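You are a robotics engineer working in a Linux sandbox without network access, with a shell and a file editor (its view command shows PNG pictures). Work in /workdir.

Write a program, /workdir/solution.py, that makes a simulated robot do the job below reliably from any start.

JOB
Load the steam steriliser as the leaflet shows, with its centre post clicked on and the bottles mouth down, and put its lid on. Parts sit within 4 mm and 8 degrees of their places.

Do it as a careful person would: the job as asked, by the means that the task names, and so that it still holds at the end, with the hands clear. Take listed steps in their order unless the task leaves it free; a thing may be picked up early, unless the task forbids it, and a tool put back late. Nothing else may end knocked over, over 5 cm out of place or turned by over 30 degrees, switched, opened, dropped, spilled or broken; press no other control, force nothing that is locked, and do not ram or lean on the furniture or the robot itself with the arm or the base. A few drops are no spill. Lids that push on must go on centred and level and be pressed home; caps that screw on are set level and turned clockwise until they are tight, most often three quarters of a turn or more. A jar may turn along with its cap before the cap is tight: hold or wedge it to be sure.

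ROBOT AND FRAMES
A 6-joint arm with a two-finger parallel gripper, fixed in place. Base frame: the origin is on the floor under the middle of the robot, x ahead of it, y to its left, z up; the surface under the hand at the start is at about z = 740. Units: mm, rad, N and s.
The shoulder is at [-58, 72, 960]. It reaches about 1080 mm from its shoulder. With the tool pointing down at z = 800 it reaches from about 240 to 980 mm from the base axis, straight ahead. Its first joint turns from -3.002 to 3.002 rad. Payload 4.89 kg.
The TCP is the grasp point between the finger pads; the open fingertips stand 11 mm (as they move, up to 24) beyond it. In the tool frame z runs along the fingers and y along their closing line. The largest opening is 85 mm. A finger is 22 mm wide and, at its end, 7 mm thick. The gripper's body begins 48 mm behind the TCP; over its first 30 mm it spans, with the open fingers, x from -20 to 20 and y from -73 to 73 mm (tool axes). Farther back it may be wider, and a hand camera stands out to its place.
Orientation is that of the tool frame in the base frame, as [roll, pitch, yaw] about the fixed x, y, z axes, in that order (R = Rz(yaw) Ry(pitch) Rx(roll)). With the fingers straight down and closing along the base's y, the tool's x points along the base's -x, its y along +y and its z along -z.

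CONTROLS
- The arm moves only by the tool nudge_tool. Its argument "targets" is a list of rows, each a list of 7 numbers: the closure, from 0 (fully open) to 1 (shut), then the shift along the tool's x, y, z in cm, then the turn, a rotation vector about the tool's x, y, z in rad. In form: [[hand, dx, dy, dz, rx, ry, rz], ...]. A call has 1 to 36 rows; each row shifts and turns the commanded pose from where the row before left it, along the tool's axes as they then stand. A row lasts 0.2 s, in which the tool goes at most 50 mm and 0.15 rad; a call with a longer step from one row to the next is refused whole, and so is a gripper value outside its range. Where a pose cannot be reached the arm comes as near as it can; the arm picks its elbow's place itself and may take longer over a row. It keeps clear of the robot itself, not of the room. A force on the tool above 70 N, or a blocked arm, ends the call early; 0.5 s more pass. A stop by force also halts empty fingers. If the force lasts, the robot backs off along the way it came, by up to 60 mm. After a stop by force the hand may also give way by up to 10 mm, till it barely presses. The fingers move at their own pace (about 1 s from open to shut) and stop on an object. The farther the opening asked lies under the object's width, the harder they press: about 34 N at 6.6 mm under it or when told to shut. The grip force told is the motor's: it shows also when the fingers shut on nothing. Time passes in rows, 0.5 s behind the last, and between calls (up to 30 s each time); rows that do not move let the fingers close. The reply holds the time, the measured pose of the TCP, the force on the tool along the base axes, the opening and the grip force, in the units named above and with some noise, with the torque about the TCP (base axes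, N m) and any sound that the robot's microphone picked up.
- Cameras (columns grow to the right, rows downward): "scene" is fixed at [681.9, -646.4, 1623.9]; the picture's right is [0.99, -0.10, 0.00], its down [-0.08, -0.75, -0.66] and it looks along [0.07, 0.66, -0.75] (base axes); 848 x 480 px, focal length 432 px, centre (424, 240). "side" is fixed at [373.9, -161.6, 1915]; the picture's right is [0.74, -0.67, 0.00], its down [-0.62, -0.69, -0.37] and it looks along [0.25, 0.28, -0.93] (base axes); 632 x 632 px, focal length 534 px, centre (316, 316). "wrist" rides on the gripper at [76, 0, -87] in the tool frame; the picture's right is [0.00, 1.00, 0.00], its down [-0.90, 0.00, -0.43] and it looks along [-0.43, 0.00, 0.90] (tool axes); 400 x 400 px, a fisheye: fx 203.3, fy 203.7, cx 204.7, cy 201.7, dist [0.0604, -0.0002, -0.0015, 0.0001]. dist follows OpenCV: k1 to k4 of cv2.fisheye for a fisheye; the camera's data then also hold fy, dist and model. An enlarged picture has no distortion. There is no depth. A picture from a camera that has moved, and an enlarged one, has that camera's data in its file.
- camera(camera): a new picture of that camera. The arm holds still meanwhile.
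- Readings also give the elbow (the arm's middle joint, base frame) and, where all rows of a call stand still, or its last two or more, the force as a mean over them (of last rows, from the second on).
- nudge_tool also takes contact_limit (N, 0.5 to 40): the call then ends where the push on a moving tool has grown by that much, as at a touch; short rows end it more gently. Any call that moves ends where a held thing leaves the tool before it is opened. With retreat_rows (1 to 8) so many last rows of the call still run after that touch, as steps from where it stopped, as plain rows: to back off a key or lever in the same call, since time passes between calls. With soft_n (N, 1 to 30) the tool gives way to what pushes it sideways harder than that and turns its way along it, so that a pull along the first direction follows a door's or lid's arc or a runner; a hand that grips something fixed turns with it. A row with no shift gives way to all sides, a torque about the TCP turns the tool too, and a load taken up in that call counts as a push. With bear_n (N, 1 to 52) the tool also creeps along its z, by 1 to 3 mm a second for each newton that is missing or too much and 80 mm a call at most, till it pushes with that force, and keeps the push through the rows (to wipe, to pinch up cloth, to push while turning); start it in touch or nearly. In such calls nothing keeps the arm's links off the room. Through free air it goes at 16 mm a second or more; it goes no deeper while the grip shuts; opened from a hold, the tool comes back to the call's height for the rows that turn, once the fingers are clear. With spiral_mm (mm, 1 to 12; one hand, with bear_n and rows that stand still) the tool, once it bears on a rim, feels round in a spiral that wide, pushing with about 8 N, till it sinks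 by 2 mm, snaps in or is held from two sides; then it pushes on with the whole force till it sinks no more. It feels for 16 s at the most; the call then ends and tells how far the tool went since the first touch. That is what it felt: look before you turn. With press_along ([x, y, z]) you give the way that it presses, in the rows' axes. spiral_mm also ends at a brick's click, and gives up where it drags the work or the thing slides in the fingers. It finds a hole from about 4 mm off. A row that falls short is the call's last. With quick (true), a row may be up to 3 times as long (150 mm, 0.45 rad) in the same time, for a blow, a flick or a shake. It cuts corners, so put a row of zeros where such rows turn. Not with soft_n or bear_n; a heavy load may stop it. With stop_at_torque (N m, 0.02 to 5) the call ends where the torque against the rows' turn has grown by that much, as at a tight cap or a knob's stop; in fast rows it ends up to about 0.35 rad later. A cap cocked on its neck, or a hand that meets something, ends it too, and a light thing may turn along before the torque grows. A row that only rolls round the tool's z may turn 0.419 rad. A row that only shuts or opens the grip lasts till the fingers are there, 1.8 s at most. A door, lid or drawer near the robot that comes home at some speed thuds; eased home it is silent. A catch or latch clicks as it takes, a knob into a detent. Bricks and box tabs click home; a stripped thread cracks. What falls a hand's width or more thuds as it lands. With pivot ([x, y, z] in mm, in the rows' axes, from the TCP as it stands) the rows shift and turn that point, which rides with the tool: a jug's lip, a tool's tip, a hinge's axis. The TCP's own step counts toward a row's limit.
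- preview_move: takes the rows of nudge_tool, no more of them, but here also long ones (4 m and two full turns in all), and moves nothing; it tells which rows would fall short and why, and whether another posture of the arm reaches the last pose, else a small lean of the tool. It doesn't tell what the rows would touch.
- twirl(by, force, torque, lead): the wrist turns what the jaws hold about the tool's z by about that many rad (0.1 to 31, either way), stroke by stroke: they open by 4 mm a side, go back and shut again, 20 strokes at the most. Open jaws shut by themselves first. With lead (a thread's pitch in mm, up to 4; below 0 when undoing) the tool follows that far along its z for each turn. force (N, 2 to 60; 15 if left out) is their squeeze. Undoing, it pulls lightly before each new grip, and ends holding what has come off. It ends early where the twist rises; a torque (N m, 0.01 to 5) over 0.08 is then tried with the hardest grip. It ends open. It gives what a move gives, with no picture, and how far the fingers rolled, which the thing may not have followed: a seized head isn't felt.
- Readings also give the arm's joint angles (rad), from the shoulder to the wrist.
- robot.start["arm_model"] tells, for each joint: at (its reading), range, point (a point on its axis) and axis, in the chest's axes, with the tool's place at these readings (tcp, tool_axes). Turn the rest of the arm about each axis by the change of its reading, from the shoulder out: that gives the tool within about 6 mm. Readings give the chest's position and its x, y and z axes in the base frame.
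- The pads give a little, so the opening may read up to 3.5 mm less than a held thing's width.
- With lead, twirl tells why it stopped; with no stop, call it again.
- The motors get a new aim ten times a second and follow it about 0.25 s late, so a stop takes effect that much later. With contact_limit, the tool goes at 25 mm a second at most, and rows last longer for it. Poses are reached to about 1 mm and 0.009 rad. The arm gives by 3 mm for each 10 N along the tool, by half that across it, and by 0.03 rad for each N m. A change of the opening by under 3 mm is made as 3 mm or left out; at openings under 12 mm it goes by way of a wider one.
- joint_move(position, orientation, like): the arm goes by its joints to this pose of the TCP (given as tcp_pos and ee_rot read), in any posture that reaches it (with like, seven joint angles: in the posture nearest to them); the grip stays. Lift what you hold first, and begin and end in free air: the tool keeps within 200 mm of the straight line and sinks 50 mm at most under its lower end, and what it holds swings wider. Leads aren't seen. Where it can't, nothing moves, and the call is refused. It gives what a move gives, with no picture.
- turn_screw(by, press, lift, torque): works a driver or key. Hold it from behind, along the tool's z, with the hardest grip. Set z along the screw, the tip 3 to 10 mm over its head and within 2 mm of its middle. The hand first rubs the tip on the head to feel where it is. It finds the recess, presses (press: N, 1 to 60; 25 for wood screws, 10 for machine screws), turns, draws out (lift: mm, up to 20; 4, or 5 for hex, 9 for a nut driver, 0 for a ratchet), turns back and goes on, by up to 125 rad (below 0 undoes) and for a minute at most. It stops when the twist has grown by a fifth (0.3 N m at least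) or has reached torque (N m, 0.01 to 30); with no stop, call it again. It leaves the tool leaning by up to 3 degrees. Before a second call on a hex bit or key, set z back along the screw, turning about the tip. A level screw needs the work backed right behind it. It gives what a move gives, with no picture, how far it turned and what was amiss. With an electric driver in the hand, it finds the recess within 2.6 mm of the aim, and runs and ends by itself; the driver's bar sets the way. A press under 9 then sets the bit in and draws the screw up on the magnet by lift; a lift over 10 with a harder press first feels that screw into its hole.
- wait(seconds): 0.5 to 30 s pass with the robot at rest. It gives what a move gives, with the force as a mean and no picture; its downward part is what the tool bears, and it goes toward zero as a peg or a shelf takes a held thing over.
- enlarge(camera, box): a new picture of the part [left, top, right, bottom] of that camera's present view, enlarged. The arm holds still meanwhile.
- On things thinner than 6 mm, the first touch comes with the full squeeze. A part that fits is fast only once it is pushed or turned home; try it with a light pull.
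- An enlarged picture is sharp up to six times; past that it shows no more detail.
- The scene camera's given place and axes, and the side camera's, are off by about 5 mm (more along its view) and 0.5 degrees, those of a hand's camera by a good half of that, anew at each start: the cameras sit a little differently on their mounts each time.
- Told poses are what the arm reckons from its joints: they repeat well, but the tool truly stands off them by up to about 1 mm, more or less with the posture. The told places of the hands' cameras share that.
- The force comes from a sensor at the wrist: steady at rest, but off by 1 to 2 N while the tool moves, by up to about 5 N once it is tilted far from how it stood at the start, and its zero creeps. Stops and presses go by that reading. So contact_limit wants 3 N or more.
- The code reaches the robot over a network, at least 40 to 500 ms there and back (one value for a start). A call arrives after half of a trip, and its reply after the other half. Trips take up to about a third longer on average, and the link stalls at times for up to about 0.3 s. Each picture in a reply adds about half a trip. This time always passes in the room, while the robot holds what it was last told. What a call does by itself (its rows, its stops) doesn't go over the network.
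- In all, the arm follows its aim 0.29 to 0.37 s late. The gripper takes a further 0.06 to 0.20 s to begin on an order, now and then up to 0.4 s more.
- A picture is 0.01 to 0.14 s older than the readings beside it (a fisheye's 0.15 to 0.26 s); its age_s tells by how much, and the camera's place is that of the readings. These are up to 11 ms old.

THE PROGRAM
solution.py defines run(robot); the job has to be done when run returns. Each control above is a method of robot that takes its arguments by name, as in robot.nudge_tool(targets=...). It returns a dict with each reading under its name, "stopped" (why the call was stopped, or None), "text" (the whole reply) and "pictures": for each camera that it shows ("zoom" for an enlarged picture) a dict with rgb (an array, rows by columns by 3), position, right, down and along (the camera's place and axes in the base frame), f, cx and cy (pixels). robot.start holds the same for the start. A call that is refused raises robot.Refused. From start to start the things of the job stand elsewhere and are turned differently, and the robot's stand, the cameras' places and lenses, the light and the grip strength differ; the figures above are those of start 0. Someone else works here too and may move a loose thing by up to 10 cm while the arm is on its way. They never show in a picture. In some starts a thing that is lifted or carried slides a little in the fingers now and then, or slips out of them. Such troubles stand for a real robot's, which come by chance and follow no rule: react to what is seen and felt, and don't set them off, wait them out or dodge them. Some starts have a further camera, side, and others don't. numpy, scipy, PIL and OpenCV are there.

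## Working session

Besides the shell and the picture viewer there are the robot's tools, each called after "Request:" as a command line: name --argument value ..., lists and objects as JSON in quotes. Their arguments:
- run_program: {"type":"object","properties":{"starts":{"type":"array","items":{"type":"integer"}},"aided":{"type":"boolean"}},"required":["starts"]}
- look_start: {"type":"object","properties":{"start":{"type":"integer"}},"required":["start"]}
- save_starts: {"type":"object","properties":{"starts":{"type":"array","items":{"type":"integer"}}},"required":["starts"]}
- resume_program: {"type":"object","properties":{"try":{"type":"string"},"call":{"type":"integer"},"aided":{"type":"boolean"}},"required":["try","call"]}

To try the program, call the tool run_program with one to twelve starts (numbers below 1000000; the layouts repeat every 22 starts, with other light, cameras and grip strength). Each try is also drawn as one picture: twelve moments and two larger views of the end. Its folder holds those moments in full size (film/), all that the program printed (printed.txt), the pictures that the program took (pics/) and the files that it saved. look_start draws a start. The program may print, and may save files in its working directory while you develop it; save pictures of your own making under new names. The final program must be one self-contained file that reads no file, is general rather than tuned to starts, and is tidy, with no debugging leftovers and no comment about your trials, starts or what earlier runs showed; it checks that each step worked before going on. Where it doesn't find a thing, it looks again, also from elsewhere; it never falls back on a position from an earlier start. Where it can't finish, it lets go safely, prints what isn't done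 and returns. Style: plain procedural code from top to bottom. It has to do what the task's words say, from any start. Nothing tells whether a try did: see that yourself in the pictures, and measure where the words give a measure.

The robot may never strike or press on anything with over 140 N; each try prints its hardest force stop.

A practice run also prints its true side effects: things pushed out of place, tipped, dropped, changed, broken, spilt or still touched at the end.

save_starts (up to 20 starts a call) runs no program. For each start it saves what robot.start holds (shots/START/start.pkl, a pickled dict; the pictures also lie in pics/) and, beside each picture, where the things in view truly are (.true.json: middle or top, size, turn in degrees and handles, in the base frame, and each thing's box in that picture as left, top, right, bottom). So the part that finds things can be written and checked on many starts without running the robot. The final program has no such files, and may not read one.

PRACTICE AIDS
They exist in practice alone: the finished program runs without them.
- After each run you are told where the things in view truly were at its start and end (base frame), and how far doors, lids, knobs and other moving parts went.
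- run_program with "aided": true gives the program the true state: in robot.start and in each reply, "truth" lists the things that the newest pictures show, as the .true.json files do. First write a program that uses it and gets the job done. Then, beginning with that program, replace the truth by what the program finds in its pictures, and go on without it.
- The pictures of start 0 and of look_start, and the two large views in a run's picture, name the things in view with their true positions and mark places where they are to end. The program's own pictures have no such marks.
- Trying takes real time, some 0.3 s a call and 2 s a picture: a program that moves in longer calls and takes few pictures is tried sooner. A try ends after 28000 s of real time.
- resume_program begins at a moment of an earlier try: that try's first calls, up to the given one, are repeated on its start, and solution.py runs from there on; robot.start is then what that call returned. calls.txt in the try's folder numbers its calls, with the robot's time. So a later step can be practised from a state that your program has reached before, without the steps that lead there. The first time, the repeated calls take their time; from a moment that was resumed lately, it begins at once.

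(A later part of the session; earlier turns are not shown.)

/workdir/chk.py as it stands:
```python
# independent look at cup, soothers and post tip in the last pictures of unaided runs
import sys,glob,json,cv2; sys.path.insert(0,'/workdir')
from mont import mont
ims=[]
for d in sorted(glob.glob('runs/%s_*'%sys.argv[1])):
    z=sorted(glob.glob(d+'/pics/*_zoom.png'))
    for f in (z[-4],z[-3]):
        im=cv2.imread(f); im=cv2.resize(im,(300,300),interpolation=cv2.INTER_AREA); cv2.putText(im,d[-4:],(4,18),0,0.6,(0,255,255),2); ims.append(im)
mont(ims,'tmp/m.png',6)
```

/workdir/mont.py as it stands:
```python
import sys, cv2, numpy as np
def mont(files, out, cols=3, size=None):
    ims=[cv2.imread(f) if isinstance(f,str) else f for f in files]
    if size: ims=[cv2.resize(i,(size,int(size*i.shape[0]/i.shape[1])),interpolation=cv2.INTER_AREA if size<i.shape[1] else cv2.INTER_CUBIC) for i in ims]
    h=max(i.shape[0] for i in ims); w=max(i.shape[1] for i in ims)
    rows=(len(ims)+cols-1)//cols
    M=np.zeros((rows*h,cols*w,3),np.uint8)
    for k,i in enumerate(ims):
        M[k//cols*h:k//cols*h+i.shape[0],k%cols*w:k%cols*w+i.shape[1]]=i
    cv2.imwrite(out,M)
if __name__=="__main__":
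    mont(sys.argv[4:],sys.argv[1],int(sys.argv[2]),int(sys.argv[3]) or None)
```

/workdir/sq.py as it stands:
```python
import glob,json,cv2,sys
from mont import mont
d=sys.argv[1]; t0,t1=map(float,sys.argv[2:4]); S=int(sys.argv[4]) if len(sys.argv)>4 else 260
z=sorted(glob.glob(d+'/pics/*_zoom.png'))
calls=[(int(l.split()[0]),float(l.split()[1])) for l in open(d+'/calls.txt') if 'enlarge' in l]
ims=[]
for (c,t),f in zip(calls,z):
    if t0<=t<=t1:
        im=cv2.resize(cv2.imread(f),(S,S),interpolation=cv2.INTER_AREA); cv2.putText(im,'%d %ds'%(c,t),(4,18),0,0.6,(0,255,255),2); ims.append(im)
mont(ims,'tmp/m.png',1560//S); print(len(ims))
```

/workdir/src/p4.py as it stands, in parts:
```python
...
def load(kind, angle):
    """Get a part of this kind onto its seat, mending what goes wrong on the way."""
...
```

Request:
run_program --starts '[1012,1013,1014,1015,1016,1017,1018,1019,1020,1021,1022,1023]'

```text
start 1012: the program ran to its end; ended at 1054 s after 388 calls; force stops 0; side effects: none; picture: runs/027_start1012/film.png
truly, at the start (base frame, mm): steriliser base middle [629.0, 134.0, 772.0], turned -45.0 degrees; bottle rack middle [405.0, 256.0, 763.0], turned -33.0 degrees; teat deck middle [709.0, -144.0, 756.0], turned 53.0 degrees; steriliser lid middle [1096.0, -6.0, 845.0], turned -132.0 degrees; washed bottle middle [539.0, 379.0, 793.0], turned 121.0 degrees; washed cover middle [191.0, 384.0, 764.0], turned -112.0 degrees; washed teat middle [459.0, 33.0, 758.0], turned 117.0 degrees; washed ring middle [854.0, -356.0, 750.0], turned -117.0 degrees; washed bottle middle [554.0, 541.0, 793.0], turned 174.0 degrees; washed cover middle [386.0, 469.0, 764.0], turned 66.0 degrees; washed teat middle [537.0, 13.0, 758.0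], turned -169.0 degrees; washed ring middle [1016.0, -212.0, 750.0], turned -133.0 degrees; washed bottle middle [431.0, 565.0, 793.0], turned -148.0 degrees; washed cover middle [359.0, 633.0, 764.0], turned 154.0 degrees; washed teat middle [589.0, -48.0, 758.0], turned 147.0 degrees; washed ring middle [760.0, 239.0, 750.0], turned 160.0 degrees
truly, at the end (base frame, mm): steriliser base middle [629.0, 134.0, 772.0], turned -45.0 degrees; bottle rack middle [628.0, 135.0, 813.0], turned -71.0 degrees; teat deck middle [628.0, 135.0, 922.0], turned 50.0 degrees; steriliser lid middle [630.0, 135.0, 897.0], turned -118.0 degrees; washed bottle middle [614.0, 75.0, 847.0], turned 112.0 degrees; washed cover middle [570.0, 115.0, 818.0], turned -172.0 degrees; washed teat middle [581.0, 174.0, 944.0], turned 128.0 degrees; washed ring middle [582.0, 174.0, 922.0], turned -127.0 degrees; washed bottle middle [685.0, 155.0, 847.0], turned 140.0 degrees; washed cover middle [640.0, 195.0, 818.0], turned -90.0 degrees; washed teat middle [685.0, 156.0, 944.0], turned 120.0 degrees; washed ring middle [686.0, 155.0, 922.0], turned -106.0 degrees; washed bottle middle [581.0, 176.0, 847.0], turned 163.0 degrees; washed cover middle [673.0, 95.0, 818.0], turned -168.0 degrees; washed teat middle [617.0, 75.0, 944.0], turned 161.0 degrees; washed ring middle [616.0, 75.0, 922.0], turned -165.0 degrees
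The steriliser is loaded and its lid is on.

start 1013: the program ran to its end; ended at 1217 s after 429 calls; force stops 0; side effects: none; picture: runs/027_start1013/film.png
truly, at the start (base frame, mm): steriliser base middle [596.0, 89.0, 772.0], turned -43.0 degrees; bottle rack middle [337.0, 186.0, 763.0], turned 49.0 degrees; teat deck middle [675.0, -176.0, 756.0], turned 135.0 degrees; steriliser lid middle [1087.0, 35.0, 845.0], turned 98.0 degrees; washed bottle middle [526.0, 389.0, 793.0], turned 134.0 degrees; washed cover middle [236.0, 422.0, 764.0], turned -24.0 degrees; washed teat middle [462.0, -9.0, 758.0], turned 150.0 degrees; washed ring middle [851.0, -152.0, 750.0], turned 40.0 degrees; washed bottle middle [537.0, 501.0, 793.0], turned -167.0 degrees; washed cover middle [202.0, 317.0, 764.0], turned -83.0 degrees; washed teat middle [502.0, 224.0, 758.0], turned 113.0 degrees; washed ring middle [909.0, -266.0, 750.0], turned 174.0 degrees; washed bottle middle [406.0, 508.0, 793.0], turned -117.0 degrees; washed cover middle [410.0, 362.0, 764.0], turned -76.0 degrees; washed teat middle [804.0, -55.0, 758.0], turned -25.0 degrees; washed ring middle [803.0, 118.0, 750.0], turned 4.0 degrees
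truly, at the end (base frame, mm): steriliser base middle [596.0, 89.0, 772.0], turned -43.0 degrees; bottle rack middle [597.0, 90.0, 813.0], turned 25.0 degrees; teat deck middle [596.0, 91.0, 922.0], turned 146.0 degrees; steriliser lid middle [596.0, 90.0, 897.0], turned 106.0 degrees; washed bottle middle [656.0, 86.0, 847.0], turned 104.0 degrees; washed cover middle [535.0, 94.0, 818.0], turned -94.0 degrees; washed teat middle [658.0, 87.0, 944.0], turned 162.0 degrees; washed ring middle [562.0, 41.0, 922.0], turned 97.0 degrees; washed bottle middle [560.0, 40.0, 847.0], turned 152.0 degrees; washed cover middle [622.0, 35.0, 818.0], turned 27.0 degrees; washed teat middle [570.0, 146.0, 944.0], turned 133.0 degrees; washed ring middle [571.0, 146.0, 922.0], turned 148.0 degrees; washed bottle middle [569.0, 146.0, 847.0], turned 174.0 degrees; washed cover middle [631.0, 141.0, 818.0], turned 117.0 degrees; washed teat middle [562.0, 41.0, 944.0], turned -9.0 degrees; washed ring middle [657.0, 88.0, 922.0], turned 3.0 degrees
the fingers didn't get hold of the deck; trying again
The steriliser is loaded and its lid is on.

start 1014: the program ran to its end; ended at 1176 s after 402 calls; force stops 0; side effects: none; picture: runs/027_start1014/film.png
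truly, at the start (base frame, mm): steriliser base middle [696.0, 234.0, 772.0], turned -45.0 degrees; bottle rack middle [388.0, 329.0, 763.0], turned -136.0 degrees; teat deck middle [792.0, -26.0, 756.0], turned -126.0 degrees; steriliser lid middle [1133.0, 131.0, 845.0], turned 29.0 degrees; washed bottle middle [677.0, 584.0, 793.0], turned 123.0 degrees; washed cover middle [213.0, 492.0, 764.0], turned 126.0 degrees; washed teat middle [493.0, 215.0, 758.0], turned 179.0 degrees; washed ring middle [836.0, -203.0, 750.0], turned -112.0 degrees; washed bottle middle [584.0, 616.0, 793.0], turned -177.0 degrees; washed cover middle [275.0, 576.0, 764.0], turned -109.0 degrees; washed teat middle [542.0, 166.0, 758.0], turned 154.0 degrees; washed ring middle [1009.0, -22.0, 750.0], turned 108.0 degrees; washed bottle middle [460.0, 688.0, 793.0], turned -143.0 degrees; washed cover middle [549.0, 443.0, 764.0], turned -115.0 degrees; washed teat middle [615.0, 50.0, 758.0], turned 65.0 degrees; washed ring middle [864.0, 181.0, 750.0], turned 143.0 degrees
truly, at the end (base frame, mm): steriliser base middle [696.0, 234.0, 772.0], turned -45.0 degrees; bottle rack middle [696.0, 235.0, 813.0], turned -176.0 degrees; teat deck middle [696.0, 235.0, 922.0], turned -55.0 degrees; steriliser lid middle [696.0, 235.0, 897.0], turned 42.0 degrees; washed bottle middle [700.0, 174.0, 847.0], turned 125.0 degrees; washed cover middle [645.0, 200.0, 818.0], turned 88.0 degrees; washed teat middle [641.0, 260.0, 944.0], turned 177.0 degrees; washed ring middle [745.0, 270.0, 922.0], turned -76.0 degrees; washed bottle middle [744.0, 269.0, 847.0], turned 155.0 degrees; washed cover middle [691.0, 296.0, 818.0], turned 94.0 degrees; washed teat middle [746.0, 270.0,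 944.0], turned 157.0 degrees; washed ring middle [702.0, 174.0, 922.0], turned 139.0 degrees; washed bottle middle [639.0, 261.0, 847.0], turned -179.0 degrees; washed cover middle [751.0, 208.0, 818.0], turned -4.0 degrees; washed teat middle [701.0, 174.0, 944.0], turned 75.0 degrees; washed ring middle [641.0, 260.0, 922.0], turned -160.0 degrees
The steriliser is loaded and its lid is on.

start 1015: the program ran to its end; ended at 1043 s after 384 calls; force stops 0; side effects: none; picture: runs/027_start1015/film.png
truly, at the start (base frame, mm): steriliser base middle [665.0, 170.0, 772.0], turned -45.0 degrees; bottle rack middle [352.0, 264.0, 763.0], turned -113.0 degrees; teat deck middle [794.0, -91.0, 756.0], turned -38.0 degrees; steriliser lid middle [1094.0, -8.0, 845.0], turned -20.0 degrees; washed bottle middle [518.0, 402.0, 793.0], turned 108.0 degrees; washed cover middle [385.0, 499.0, 764.0], turned 41.0 degrees; washed teat middle [618.0, 4.0, 758.0], turned 179.0 degrees; washed ring middle [871.0, -289.0, 750.0], turned 86.0 degrees; washed bottle middle [584.0, 465.0, 793.0], turned -175.0 degrees; washed cover middle [582.0, 325.0, 764.0], turned -143.0 degrees; washed teat middle [491.0, 111.0, 758.0], turned -46.0 degrees; washed ring middle [858.0, 70.0, 750.0], turned -161.0 degrees; washed bottle middle [459.0, 626.0, 793.0], turned -120.0 degrees; washed cover middle [306.0, 555.0, 764.0], turned -24.0 degrees; washed teat middle [534.0, -16.0, 758.0], turned -36.0 degrees; washed ring middle [858.0, 205.0, 750.0], turned 139.0 degrees
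truly, at the end (base frame, mm): steriliser base middle [665.0, 170.0, 772.0], turned -45.0 degrees; bottle rack middle [664.0, 168.0, 813.0], turned -140.0 degrees; teat deck middle [665.0, 168.0, 922.0], turned -19.0 degrees; steriliser lid middle [666.0, 170.0, 897.0], turned -3.0 degrees; washed bottle middle [603.0, 157.0, 847.0], turned 83.0 degrees; washed cover middle [724.0, 179.0, 818.0], turned -169.0 degrees; washed teat middle [705.0, 122.0, 944.0], turned -171.0 degrees; washed ring middle [684.0, 226.0, 922.0], turned 164.0 degrees; washed bottle middle [702.0, 122.0, 847.0], turned 140.0 degrees; washed cover middle [643.0, 110.0, 818.0], turned -75.0 degrees; washed teat middle [604.0, 156.0, 944.0], turned -44.0 degrees; washed ring middle [604.0, 155.0, 922.0], turned -149.0 degrees; washed bottle middle [683.0, 225.0, 847.0], turned -157.0 degrees; washed cover middle [625.0, 216.0, 818.0], turned -138.0 degrees; washed teat middle [684.0, 226.0, 944.0], turned -16.0 degrees; washed ring middle [705.0, 121.0, 922.0], turned 158.0 degrees
The steriliser is loaded and its lid is on.

start 1016: the program ran to its end; ended at 1042 s after 387 calls; force stops 0; side effects: none; picture: runs/027_start1016/film.png
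truly, at the start (base frame, mm): steriliser base middle [700.0, 205.0, 772.0], turned -45.0 degrees; bottle rack middle [440.0, 307.0, 763.0], turned 55.0 degrees; teat deck middle [854.0, -57.0, 756.0], turned 138.0 degrees; steriliser lid middle [1122.0, 28.0, 845.0], turned 43.0 degrees; washed bottle middle [720.0, 428.0, 793.0], turned 141.0 degrees; washed cover middle [457.0, 638.0, 764.0], turned 1.0 degrees; washed teat middle [576.0, 408.0, 758.0], turned 172.0 degrees; washed ring middle [962.0, -234.0, 750.0], turned 180.0 degrees; washed bottle middle [529.0, 517.0, 793.0], turned -144.0 degrees; washed cover middle [329.0, 444.0, 764.0], turned 122.0 degrees; washed teat middle [605.0, 60.0, 758.0], turned 123.0 degrees; washed ring middle [1074.0, -152.0, 750.0], turned 77.0 degrees; washed bottle middle [596.0, 585.0, 793.0], turned -136.0 degrees; washed cover middle [207.0, 392.0, 764.0], turned -52.0 degrees; washed teat middle [675.0, 7.0, 758.0], turned 159.0 degrees; washed ring middle [928.0, 134.0, 750.0], turned -77.0 degrees
truly, at the end (base frame, mm): steriliser base middle [700.0, 205.0, 772.0], turned -45.0 degrees; bottle rack middle [699.0, 206.0, 813.0], turned 34.0 degrees; teat deck middle [699.0, 206.0, 922.0], turned 152.0 degrees; steriliser lid middle [700.0, 205.0, 897.0], turned 59.0 degrees; washed bottle middle [663.0, 257.0, 847.0], turned 101.0 degrees; washed cover middle [732.0, 155.0, 818.0], turned 69.0 degrees; washed teat middle [670.0, 153.0, 944.0], turned 147.0 degrees; washed ring middle [759.0, 210.0, 922.0], turned -151.0 degrees; washed bottle middle [758.0, 210.0, 847.0], turned -175.0 degrees; washed cover middle [638.0, 202.0, 818.0], turned 68.0 degrees; washed teat middle [759.0, 209.0, 944.0], turned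 130.0 degrees; washed ring middle [667.0, 257.0, 922.0], turned 53.0 degrees; washed bottle middle [670.0, 151.0, 847.0], turned -170.0 degrees; washed cover middle [726.0, 261.0, 818.0], turned 123.0 degrees; washed teat middle [666.0, 257.0, 944.0], turned -175.0 degrees; washed ring middle [670.0, 154.0, 922.0], turned -44.0 degrees
The steriliser is loaded and its lid is on.

start 1017: the program ran to its end; ended at 1183 s after 428 calls; force stops 0; side effects: none; picture: runs/027_start1017/film.png
truly, at the start (base frame, mm): steriliser base middle [594.0, 170.0, 772.0], turned -45.0 degrees; bottle rack middle [342.0, 271.0, 763.0], turned -31.0 degrees; teat deck middle [742.0, -108.0, 756.0], turned 63.0 degrees; steriliser lid middle [1090.0, 47.0, 845.0], turned 55.0 degrees; washed bottle middle [584.0, 449.0, 793.0], turned 152.0 degrees; washed cover middle [214.0, 380.0, 764.0], turned -168.0 degrees; washed teat middle [433.0, 106.0, 758.0], turned 163.0 degrees; washed ring middle [825.0, -315.0, 750.0], turned -141.0 degrees; washed bottle middle [416.0, 468.0, 793.0], turned -169.0 degrees; washed cover middle [276.0, 513.0, 764.0], turned 28.0 degrees; washed teat middle [506.0, 38.0, 758.0], turned -83.0 degrees; washed ring middle [1010.0, -195.0, 750.0], turned 106.0 degrees; washed bottle middle [465.0, 624.0, 793.0], turned -126.0 degrees; washed cover middle [598.0, 574.0, 764.0], turned -90.0 degrees; washed teat middle [612.0, -17.0, 758.0], turned 139.0 degrees; washed ring middle [839.0, 93.0, 750.0], turned 101.0 degrees
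truly, at the end (base frame, mm): steriliser base middle [594.0, 170.0, 772.0], turned -45.0 degrees; bottle rack middle [593.0, 170.0, 813.0], turned -58.0 degrees; teat deck middle [594.0, 170.0, 922.0], turned 64.0 degrees; steriliser lid middle [595.0, 170.0, 897.0], turned 70.0 degrees; washed bottle middle [594.0, 109.0, 847.0], turned 154.0 degrees; washed cover middle [646.0, 142.0, 818.0], turned -67.0 degrees; washed teat middle [538.0, 197.0, 944.0], turned 170.0 degrees; washed ring middle [597.0, 111.0, 922.0], turned -43.0 degrees; washed bottle middle [539.0, 198.0, 847.0], turned 161.0 degrees; washed cover middle [542.0, 139.0, 818.0], turned -7.0 degrees; washed teat middle [644.0, 204.0, 944.0], turned -85.0 degrees; washed ring middle [643.0, 204.0, 922.0], turned 138.0 degrees; washed bottle middle [644.0, 202.0, 847.0], turned -164.0 degrees; washed cover middle [591.0, 231.0, 818.0], turned 134.0 degrees; washed teat middle [597.0, 110.0, 944.0], turned 148.0 degrees; washed ring middle [539.0, 197.0, 922.0], turned 81.0 degrees
the cover slipped out of the fingers; trying again
stopped in row 5: the held thing left the tool; the commanded pose is now the measured one; trying again
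the ring slipped out of the fingers; trying again
The steriliser is loaded and its lid is on.

start 1018: the program ran to its end; ended at 1395 s after 496 calls; force stops 0; side effects: none; picture: runs/027_start1018/film.png
truly, at the start (base frame, mm): steriliser base middle [609.0, 55.0, 772.0], turned -51.0 degrees; bottle rack middle [377.0, 159.0, 763.0], turned -140.0 degrees; teat deck middle [756.0, -165.0, 756.0], turned -45.0 degrees; steriliser lid middle [1114.0, -65.0, 845.0], turned -159.0 degrees; washed bottle middle [602.0, 388.0, 793.0], turned 149.0 degrees; washed cover middle [184.0, 330.0, 764.0], turned 102.0 degrees; washed teat middle [443.0, -22.0, 758.0], turned -33.0 degrees; washed ring middle [999.0, -291.0, 750.0], turned -117.0 degrees; washed bottle middle [487.0, 378.0, 793.0], turned -174.0 degrees; washed cover middle [229.0, 242.0, 764.0], turned -17.0 degrees; washed teat middle [549.0, 283.0, 758.0], turned 100.0 degrees; washed ring middle [823.0, -345.0, 750.0], turned -156.0 degrees; washed bottle middle [531.0, 522.0, 793.0], turned -118.0 degrees; washed cover middle [375.0, 525.0, 764.0], turned 98.0 degrees; washed teat middle [524.0, -107.0, 758.0], turned 159.0 degrees; washed ring middle [749.0, 156.0, 750.0], turned 77.0 degrees
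truly, at the end (base frame, mm): steriliser base middle [609.0, 55.0, 772.0], turned -51.0 degrees; bottle rack middle [610.0, 56.0, 813.0], turned -152.0 degrees; teat deck middle [610.0, 56.0, 922.0], turned -33.0 degrees; steriliser lid middle [609.0, 56.0, 897.0], turned -149.0 degrees; washed bottle middle [641.0, 108.0, 847.0], turned 128.0 degrees; washed cover middle [581.0, 109.0, 818.0], turned -65.0 degrees; washed teat middle [643.0, 107.0, 944.0], turned -11.0 degrees; washed ring middle [639.0, 1.0, 922.0], turned -125.0 degrees; washed bottle middle [548.0, 58.0, 847.0], turned 153.0 degrees; washed cover middle [578.0, 4.0, 818.0], turned 123.0 degrees; washed teat middle [639.0, 1.0, 944.0], turned 74.0 degrees; washed ring middle [643.0, 106.0, 922.0], turned -92.0 degrees; washed bottle middle [639.0, 2.0, 847.0], turned 177.0 degrees; washed cover middle [671.0, 55.0, 818.0], turned 162.0 degrees; washed teat middle [550.0, 58.0, 944.0], turned 174.0 degrees; washed ring middle [550.0, 58.0, 922.0], turned 71.0 degrees
the cover slipped out of the fingers; trying again
the cup slipped out of the fingers; trying again
The steriliser is loaded and its lid is on.

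start 1019: the program ran to its end; ended at 1187 s after 413 calls; force stops 0; side effects: none; picture: runs/027_start1019/film.png
truly, at the start (base frame, mm): steriliser base middle [664.0, 324.0, 772.0], turned -45.0 degrees; bottle rack middle [458.0, 512.0, 763.0], turned -50.0 degrees; teat deck middle [769.0, 84.0, 756.0], turned -47.0 degrees; steriliser lid middle [1111.0, 212.0, 845.0], turned 169.0 degrees; washed bottle middle [636.0, 607.0, 793.0], turned 107.0 degrees; washed cover middle [186.0, 530.0, 764.0], turned -31.0 degrees; washed teat middle [347.0, 327.0, 758.0], turned -149.0 degrees; washed ring middle [850.0, -44.0, 750.0], turned 40.0 degrees; washed bottle middle [565.0, 676.0, 793.0], turned -164.0 degrees; washed cover middle [318.0, 599.0, 764.0], turned -23.0 degrees; washed teat middle [511.0, 250.0, 758.0], turned -114.0 degrees; washed ring middle [912.0, -87.0, 750.0], turned -52.0 degrees; washed bottle middle [471.0, 717.0, 793.0], turned -117.0 degrees; washed cover middle [363.0, 762.0, 764.0], turned 115.0 degrees; washed teat middle [859.0, 280.0, 758.0], turned -109.0 degrees; washed ring middle [812.0, 434.0, 750.0], turned -167.0 degrees
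truly, at the end (base frame, mm): steriliser base middle [664.0, 324.0, 772.0], turned -45.0 degrees; bottle rack middle [663.0, 326.0, 813.0], turned -74.0 degrees; teat deck middle [663.0, 326.0, 922.0], turned -72.0 degrees; steriliser lid middle [664.0, 325.0, 897.0], turned -174.0 degrees; washed bottle middle [618.0, 368.0, 847.0], turned 63.0 degrees; washed cover middle [707.0, 283.0, 818.0], turned 22.0 degrees; washed teat middle [650.0, 265.0, 944.0], turned -169.0 degrees; washed ring middle [721.0, 346.0, 922.0], turned 72.0 degrees; washed bottle middle [721.0, 343.0, 847.0], turned 171.0 degrees; washed cover middle [678.0, 386.0, 818.0], turned 167.0 degrees; washed teat middle [720.0, 345.0, 944.0], turned -109.0 degrees; washed ring middle [618.0, 367.0, 922.0], turned -71.0 degrees; washed bottle middle [647.0, 266.0, 847.0], turned -153.0 degrees; washed cover middle [604.0, 309.0, 818.0], turned 61.0 degrees; washed teat middle [617.0, 367.0, 944.0], turned -97.0 degrees; washed ring middle [651.0, 265.0, 922.0], turned 136.0 degrees
The steriliser is loaded and its lid is on.

start 1020: the program ran to its end; ended at 1265 s after 406 calls; force stops 0; side effects: none; picture: runs/027_start1020/film.png
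truly, at the start (base frame, mm): steriliser base middle [672.0, 253.0, 772.0], turned 132.0 degrees; bottle rack middle [452.0, 430.0, 763.0], turned -144.0 degrees; teat deck middle [769.0, 18.0, 756.0], turned -47.0 degrees; steriliser lid middle [1133.0, 61.0, 845.0], turned -170.0 degrees; washed bottle middle [608.0, 520.0, 793.0], turned 126.0 degrees; washed cover middle [317.0, 326.0, 764.0], turned -69.0 degrees; washed teat middle [513.0, 182.0, 758.0], turned -161.0 degrees; washed ring middle [927.0, -97.0, 750.0], turned 163.0 degrees; washed bottle middle [562.0, 605.0, 793.0], turned -162.0 degrees; washed cover middle [310.0, 669.0, 764.0], turned 123.0 degrees; washed teat middle [548.0, 92.0, 758.0], turned -87.0 degrees; washed ring middle [863.0, -157.0, 750.0], turned -132.0 degrees; washed bottle middle [536.0, 707.0, 793.0], turned -150.0 degrees; washed cover middle [239.0, 494.0, 764.0], turned -74.0 degrees; washed teat middle [639.0, -42.0, 758.0], turned -153.0 degrees; washed ring middle [798.0, 354.0, 750.0], turned 35.0 degrees
truly, at the end (base frame, mm): steriliser base middle [672.0, 253.0, 772.0], turned 132.0 degrees; bottle rack middle [670.0, 252.0, 813.0], turned 175.0 degrees; teat deck middle [670.0, 251.0, 922.0], turned -63.0 degrees; steriliser lid middle [672.0, 252.0, 897.0], turned -151.0 degrees; washed bottle middle [621.0, 287.0, 847.0], turned 94.0 degrees; washed cover middle [614.0, 226.0, 818.0], turned -100.0 degrees; washed teat middle [725.0, 279.0, 944.0], turned -158.0 degrees; washed ring middle [618.0, 284.0, 922.0], turned 153.0 degrees; washed bottle middle [726.0, 276.0, 847.0], turned 170.0 degrees; washed cover middle [720.0, 217.0, 818.0], turned -160.0 degrees; washed teat middle [619.0, 284.0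, 944.0], turned -74.0 degrees; washed ring middle [725.0, 278.0, 922.0], turned -97.0 degrees; washed bottle middle [665.0, 190.0, 847.0], turned -174.0 degrees; washed cover middle [676.0, 312.0, 818.0], turned 121.0 degrees; washed teat middle [667.0, 190.0, 944.0], turned -129.0 degrees; washed ring middle [667.0, 189.0, 922.0], turned -122.0 degrees
stopped in row 5: the held thing left the tool; the commanded pose is now the measured one; trying again
The steriliser is loaded and its lid is on.

start 1021: the program ran to its end; ended at 1352 s after 462 calls; force stops 0; side effects: none; picture: runs/027_start1021/film.png
truly, at the start (base frame, mm): steriliser base middle [657.0, 83.0, 772.0], turned -50.0 degrees; bottle rack middle [419.0, 206.0, 763.0], turned -41.0 degrees; teat deck middle [742.0, -204.0, 756.0], turned 144.0 degrees; steriliser lid middle [1135.0, -56.0, 845.0], turned 131.0 degrees; washed bottle middle [620.0, 316.0, 793.0], turned 119.0 degrees; washed cover middle [352.0, 495.0, 764.0], turned 150.0 degrees; washed teat middle [450.0, 37.0, 758.0], turned 93.0 degrees; washed ring middle [869.0, -76.0, 750.0], turned 173.0 degrees; washed bottle middle [647.0, 489.0, 793.0], turned -176.0 degrees; washed cover middle [164.0, 340.0, 764.0], turned -101.0 degrees; washed teat middle [518.0, -39.0, 758.0], turned 33.0 degrees; washed ring middle [922.0, -282.0, 750.0], turned -141.0 degrees; washed bottle middle [542.0, 451.0, 793.0], turned -92.0 degrees; washed cover middle [442.0, 636.0, 764.0], turned -83.0 degrees; washed teat middle [607.0, -98.0, 758.0], turned 127.0 degrees; washed ring middle [899.0, 16.0, 750.0], turned 134.0 degrees
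truly, at the end (base frame, mm): steriliser base middle [657.0, 83.0, 772.0], turned -50.0 degrees; bottle rack middle [658.0, 83.0, 813.0], turned -79.0 degrees; teat deck middle [658.0, 83.0, 922.0], turned 164.0 degrees; steriliser lid middle [658.0, 82.0, 897.0], turned 142.0 degrees; washed bottle middle [616.0, 129.0, 847.0], turned 95.0 degrees; washed cover middle [678.0, 141.0, 818.0], turned -16.0 degrees; washed teat middle [717.0, 98.0, 944.0], turned 98.0 degrees; washed ring middle [641.0, 24.0, 922.0], turned -125.0 degrees; washed bottle middle [717.0, 96.0, 847.0], turned 154.0 degrees; washed cover middle [698.0, 38.0, 818.0], turned -86.0 degrees; washed teat middle [640.0, 24.0, 944.0], turned 45.0 degrees; washed ring middle [616.0, 127.0, 922.0], turned -108.0 degrees; washed bottle middle [637.0, 25.0, 847.0], turned -109.0 degrees; washed cover middle [598.0, 71.0, 818.0], turned -129.0 degrees; washed teat middle [616.0, 127.0, 944.0], turned 150.0 degrees; washed ring middle [717.0, 99.0, 922.0], turned 144.0 degrees
stopped in row 5: the held thing left the tool; the commanded pose is now the measured one; trying again
The steriliser is loaded and its lid is on.

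start 1022: the program ran to its end; ended at 1066 s after 382 calls; force stops 0; side effects: none; picture: runs/027_start1022/film.png
truly, at the start (base frame, mm): steriliser base middle [594.0, 99.0, 772.0], turned -45.0 degrees; bottle rack middle [307.0, 244.0, 763.0], turned 137.0 degrees; teat deck middle [701.0, -164.0, 756.0], turned -135.0 degrees; steriliser lid middle [1085.0, -25.0, 845.0], turned 28.0 degrees; washed bottle middle [571.0, 339.0, 793.0], turned 138.0 degrees; washed cover middle [190.0, 479.0, 764.0], turned -150.0 degrees; washed teat middle [365.0, 107.0, 758.0], turned -3.0 degrees; washed ring middle [786.0, -389.0, 750.0], turned -24.0 degrees; washed bottle middle [446.0, 433.0, 793.0], turned -179.0 degrees; washed cover middle [527.0, 615.0, 764.0], turned 43.0 degrees; washed teat middle [440.0, -29.0, 758.0], turned 157.0 degrees; washed ring middle [877.0, -220.0, 750.0], turned 13.0 degrees; washed bottle middle [313.0, 487.0, 793.0], turned -136.0 degrees; washed cover middle [524.0, 483.0, 764.0], turned -114.0 degrees; washed teat middle [530.0, -74.0, 758.0], turned 26.0 degrees; washed ring middle [793.0, 22.0, 750.0], turned 58.0 degrees
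truly, at the end (base frame, mm): steriliser base middle [594.0, 99.0, 772.0], turned -45.0 degrees; bottle rack middle [593.0, 98.0, 813.0], turned 103.0 degrees; teat deck middle [593.0, 98.0, 922.0], turned -137.0 degrees; steriliser lid middle [595.0, 99.0, 897.0], turned 41.0 degrees; washed bottle middle [534.0, 83.0, 847.0], turned 115.0 degrees; washed cover middle [551.0, 142.0, 818.0], turned 92.0 degrees; washed teat middle [533.0, 84.0, 944.0], turned -8.0 degrees; washed ring middle [611.0, 156.0, 922.0], turned 66.0 degrees; washed bottle middle [610.0, 157.0, 847.0], turned 157.0 degrees; washed cover middle [652.0, 111.0, 818.0], turned -172.0 degrees; washed teat middle [635.0, 53.0, 944.0], turned 171.0 degrees; washed ring middle [634.0, 52.0, 922.0], turned -3.0 degrees; washed bottle middle [634.0, 54.0, 847.0], turned 160.0 degrees; washed cover middle [575.0, 39.0, 818.0], turned -119.0 degrees; washed teat middle [611.0, 156.0, 944.0], turned 54.0 degrees; washed ring middle [533.0, 85.0, 922.0], turned 67.0 degrees
The steriliser is loaded and its lid is on.

start 1023: the program ran to its end; ended at 1153 s after 398 calls; force stops 0; side effects: none; picture: runs/027_start1023/film.png
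truly, at the start (base frame, mm): steriliser base middle [692.0, 103.0, 772.0], turned -45.0 degrees; bottle rack middle [450.0, 210.0, 763.0], turned -141.0 degrees; teat deck middle [788.0, -139.0, 756.0], turned -54.0 degrees; steriliser lid middle [1111.0, -15.0, 845.0], turned 92.0 degrees; washed bottle middle [517.0, 356.0, 793.0], turned 134.0 degrees; washed cover middle [298.0, 430.0, 764.0], turned -76.0 degrees; washed teat middle [575.0, -117.0, 758.0], turned -127.0 degrees; washed ring middle [860.0, -361.0, 750.0], turned -157.0 degrees; washed bottle middle [635.0, 502.0, 793.0], turned 145.0 degrees; washed cover middle [247.0, 257.0, 764.0], turned 15.0 degrees; washed teat middle [554.0, 20.0, 758.0], turned 82.0 degrees; washed ring middle [970.0, -208.0, 750.0], turned 112.0 degrees; washed bottle middle [469.0, 493.0, 793.0], turned -123.0 degrees; washed cover middle [609.0, 274.0, 764.0], turned 169.0 degrees; washed teat middle [615.0, -32.0, 758.0], turned -65.0 degrees; washed ring middle [745.0, 288.0, 750.0], turned 27.0 degrees
truly, at the end (base frame, mm): steriliser base middle [692.0, 103.0, 772.0], turned -45.0 degrees; bottle rack middle [692.0, 102.0, 813.0], turned -146.0 degrees; teat deck middle [692.0, 101.0, 922.0], turned -24.0 degrees; steriliser lid middle [693.0, 103.0, 897.0], turned 103.0 degrees; washed bottle middle [725.0, 51.0, 847.0], turned 94.0 degrees; washed cover middle [658.0, 152.0, 818.0], turned 168.0 degrees; washed teat middle [632.0, 95.0, 944.0], turned -99.0 degrees; washed ring middle [717.0, 158.0, 922.0], turned -102.0 degrees; washed bottle middle [718.0, 155.0, 847.0], turned 118.0 degrees; washed cover middle [665.0, 46.0, 818.0], turned 124.0 degrees; washed teat middle [717.0, 157.0, 944.0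], turned 91.0 degrees; washed ring middle [632.0, 94.0, 922.0], turned 137.0 degrees; washed bottle middle [630.0, 96.0, 847.0], turned -163.0 degrees; washed cover middle [753.0, 105.0, 818.0], turned -19.0 degrees; washed teat middle [729.0, 52.0, 944.0], turned -156.0 degrees; washed ring middle [729.0, 53.0, 922.0], turned 32.0 degrees
the cover isn't where it was; trying again
The steriliser is loaded and its lid is on.
```

```bash
cd /workdir; cmp solution.py tmp/final_v3.py && cmp solution.py runs/027_start1012/solution.py && echo same; python3 chk.py 027; cp tmp/m.png tmp/chk27.png; python3 meas.py 027 1012,628,135,50 1013,596,91,146 1014,696,235,-55 1015,665,168,-19 1016,699,206,152 1017,594,170,64 1018,610,56,-33 1019,663,326,-72 1020,670,251,-63 1021,658,83,164 1022,593,98,-137 1023,692,101,-24; awk '$4=="enlarge"{printf "%s(%d) ", $1,$2}' runs/027_start1013/calls.txt
```

```text
same
1012 {270: ('cup', 0.5, 0.92), 30: ('soother', 1.7, 1.0), 150: ('soother', 0.7, 0.99)}
1013 {}
1014 {270: ('cup', 0.2, 0.86), 30: ('soother', 1.5, 0.89)}
1015 {270: ('cup', 0.2, 0.83), 150: ('soother', 0.5, 0.9)}
1016 {30: ('soother', 1.1, 0.99)}
1017 {270: ('cup', 0.4, 0.89), 150: ('soother', 0.5, 0.86)}
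1018 {270: ('cup', 2.3, 0.84), 30: ('soother', 0.9, 1.0), 150: ('soother', 0.7, 1.0)}
1019 {30: ('soother', 2.5, 0.83)}
1020 {270: ('cup', 0.4, 0.92), 30: ('soother', 1.8, 0.92), 150: ('soother', 0.1, 0.91)}
1021 {270: ('cup', 2.5, 0.79)}
1022 {30: ('soother', 0.8, 1.0), 270: ('cup', 3.1, 0.77)}
1023 {270: ('cup', 1.2, 0.94), 150: ('soother', 0.4, 0.83)}
3(5) 5(10) 7(15) 9(19) 11(23) 13(28) 15(33) 17(36) 19(41) 21(45) 23(50) 25(54) 28(88) 30(93) 32(101) 35(116) 37(122) 39(129) 41(136) 43(142) 46(151) 57(179) 60(188) 67(207) 80(236) 88(261) 93(271) 97(285) 105(307) 110(316) 113(324) 116(335) 119(348) 122(358) 130(383) 135(393) 138(402) 146(425) 151(437) 154(445) 162(468) 167(480) 170(488) 177(509) 182(521) 185(529) 192(545) 194(553) 197(566) 200(576) 203(582) 214(613) 217(621) 224(640) 229(650) 232(658) 235(667) 238(681) 242(694) 249(713) 254(723) 257(730) 259(737) 262(751) 266(764) 273(783) 278(792) 281(799) 283(806) 286(819) 289(830) 296(851) 303(874) 306(883) 308(892) 311(905) 315(918) 322(935) 327(948) 330(956) 337(974) 342(987) 345(996) 353(1019) 358(1032) 362(1044) 369(1064) 374(1074) 377(1082) 384(1103) 389(1113) 392(1121) 399(1138) 404(1148) 407(1156) 428(1214) 
```

View /workdir/tmp/chk27.png

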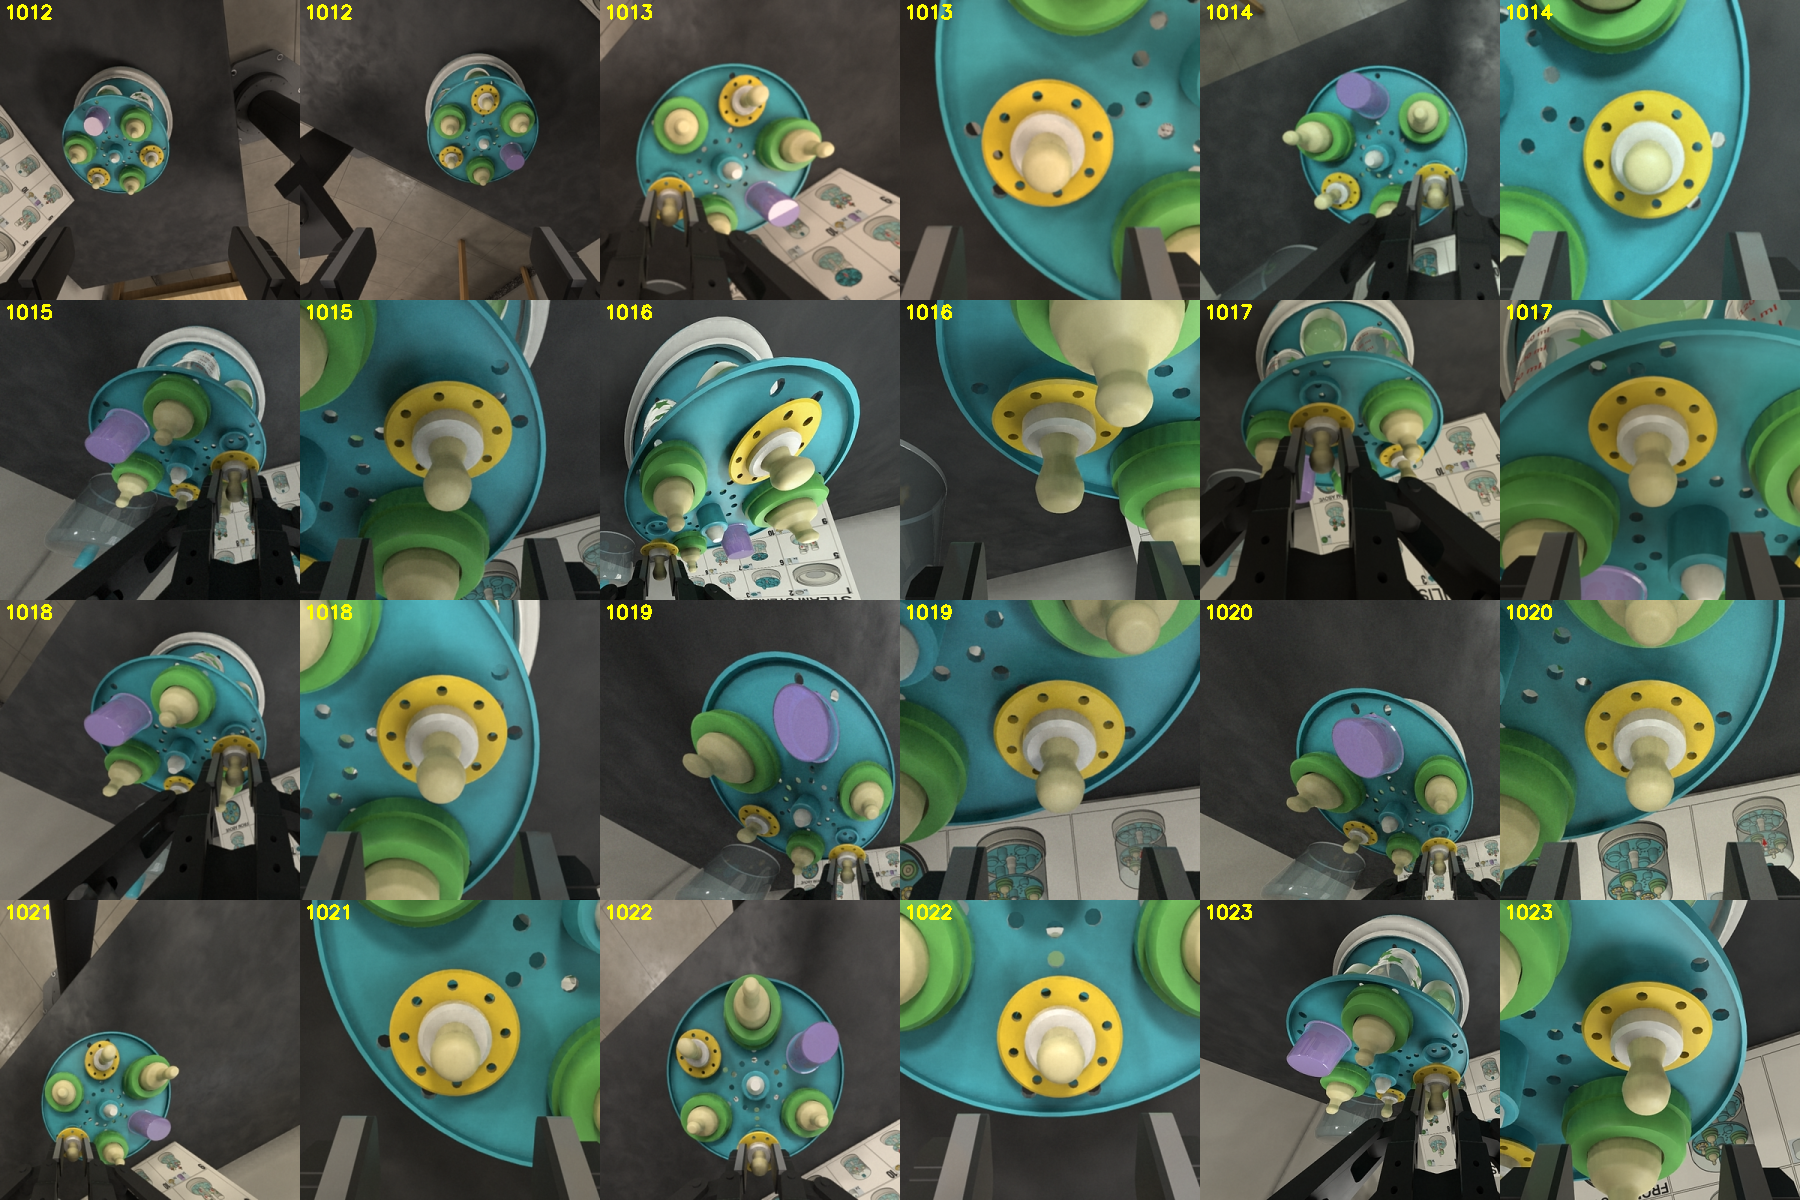

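```bash
cd /workdir; sed -n 185,204p runs/027_start1013/calls.txt | tr '\n' ';'; python3 sq.py runs/027_start1013 525 615 260
```

```text
185 529.0 s enlarge;186 531.0 s nudge_tool;187 534.9 s nudge_tool;188 536.7 s nudge_tool;189 538.8 s nudge_tool;190 541.2 s nudge_tool;191 545.7 s nudge_tool;192 545.9 s enlarge;193 553.1 s nudge_tool;194 553.3 s enlarge;195 561.6 s nudge_tool;196 566.2 s nudge_tool;197 566.4 s enlarge;198 575.0 s nudge_tool;199 576.2 s nudge_tool;200 576.4 s enlarge;201 579.1 s nudge_tool;202 581.9 s nudge_tool;203 582.1 s enlarge;204 583.9 s nudge_tool;7
```

View /workdir/tmp/m.png

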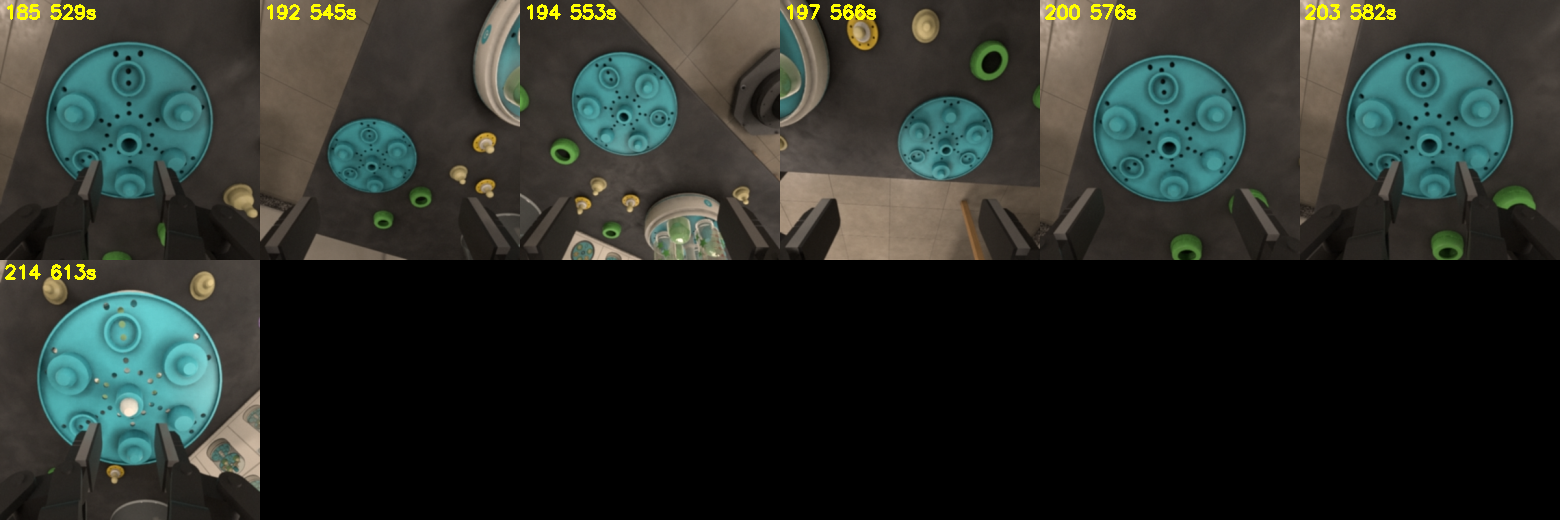

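```bash
cd /workdir; python3 - <<'EOF'
import glob,json
d='runs/027_start1013'
z=sorted(glob.glob(d+'/pics/*_zoom.png'))
calls=[int(l.split()[0]) for l in open(d+'/calls.txt') if 'enlarge' in l]
for c,f in zip(calls,z):
    if c in (185,200,203):
        p=json.load(open(f[:-3]+'json')); print(c,f[-12:],p['position'],p['right'],p['along'])
EOF
```

```text
185 224_zoom.png [601.1, -154.6, 924.0] [0.2709, 0.9626, -0.002] [0.411, -0.1175, -0.904]
200 241_zoom.png [643.6, -201.2, 956.9] [0.33, 0.944, -0.0022] [0.4068, -0.1444, -0.902]
203 244_zoom.png [643.3, -201.2, 923.5] [0.3298, 0.9441, -0.002] [0.4067, -0.144, -0.9021]
```

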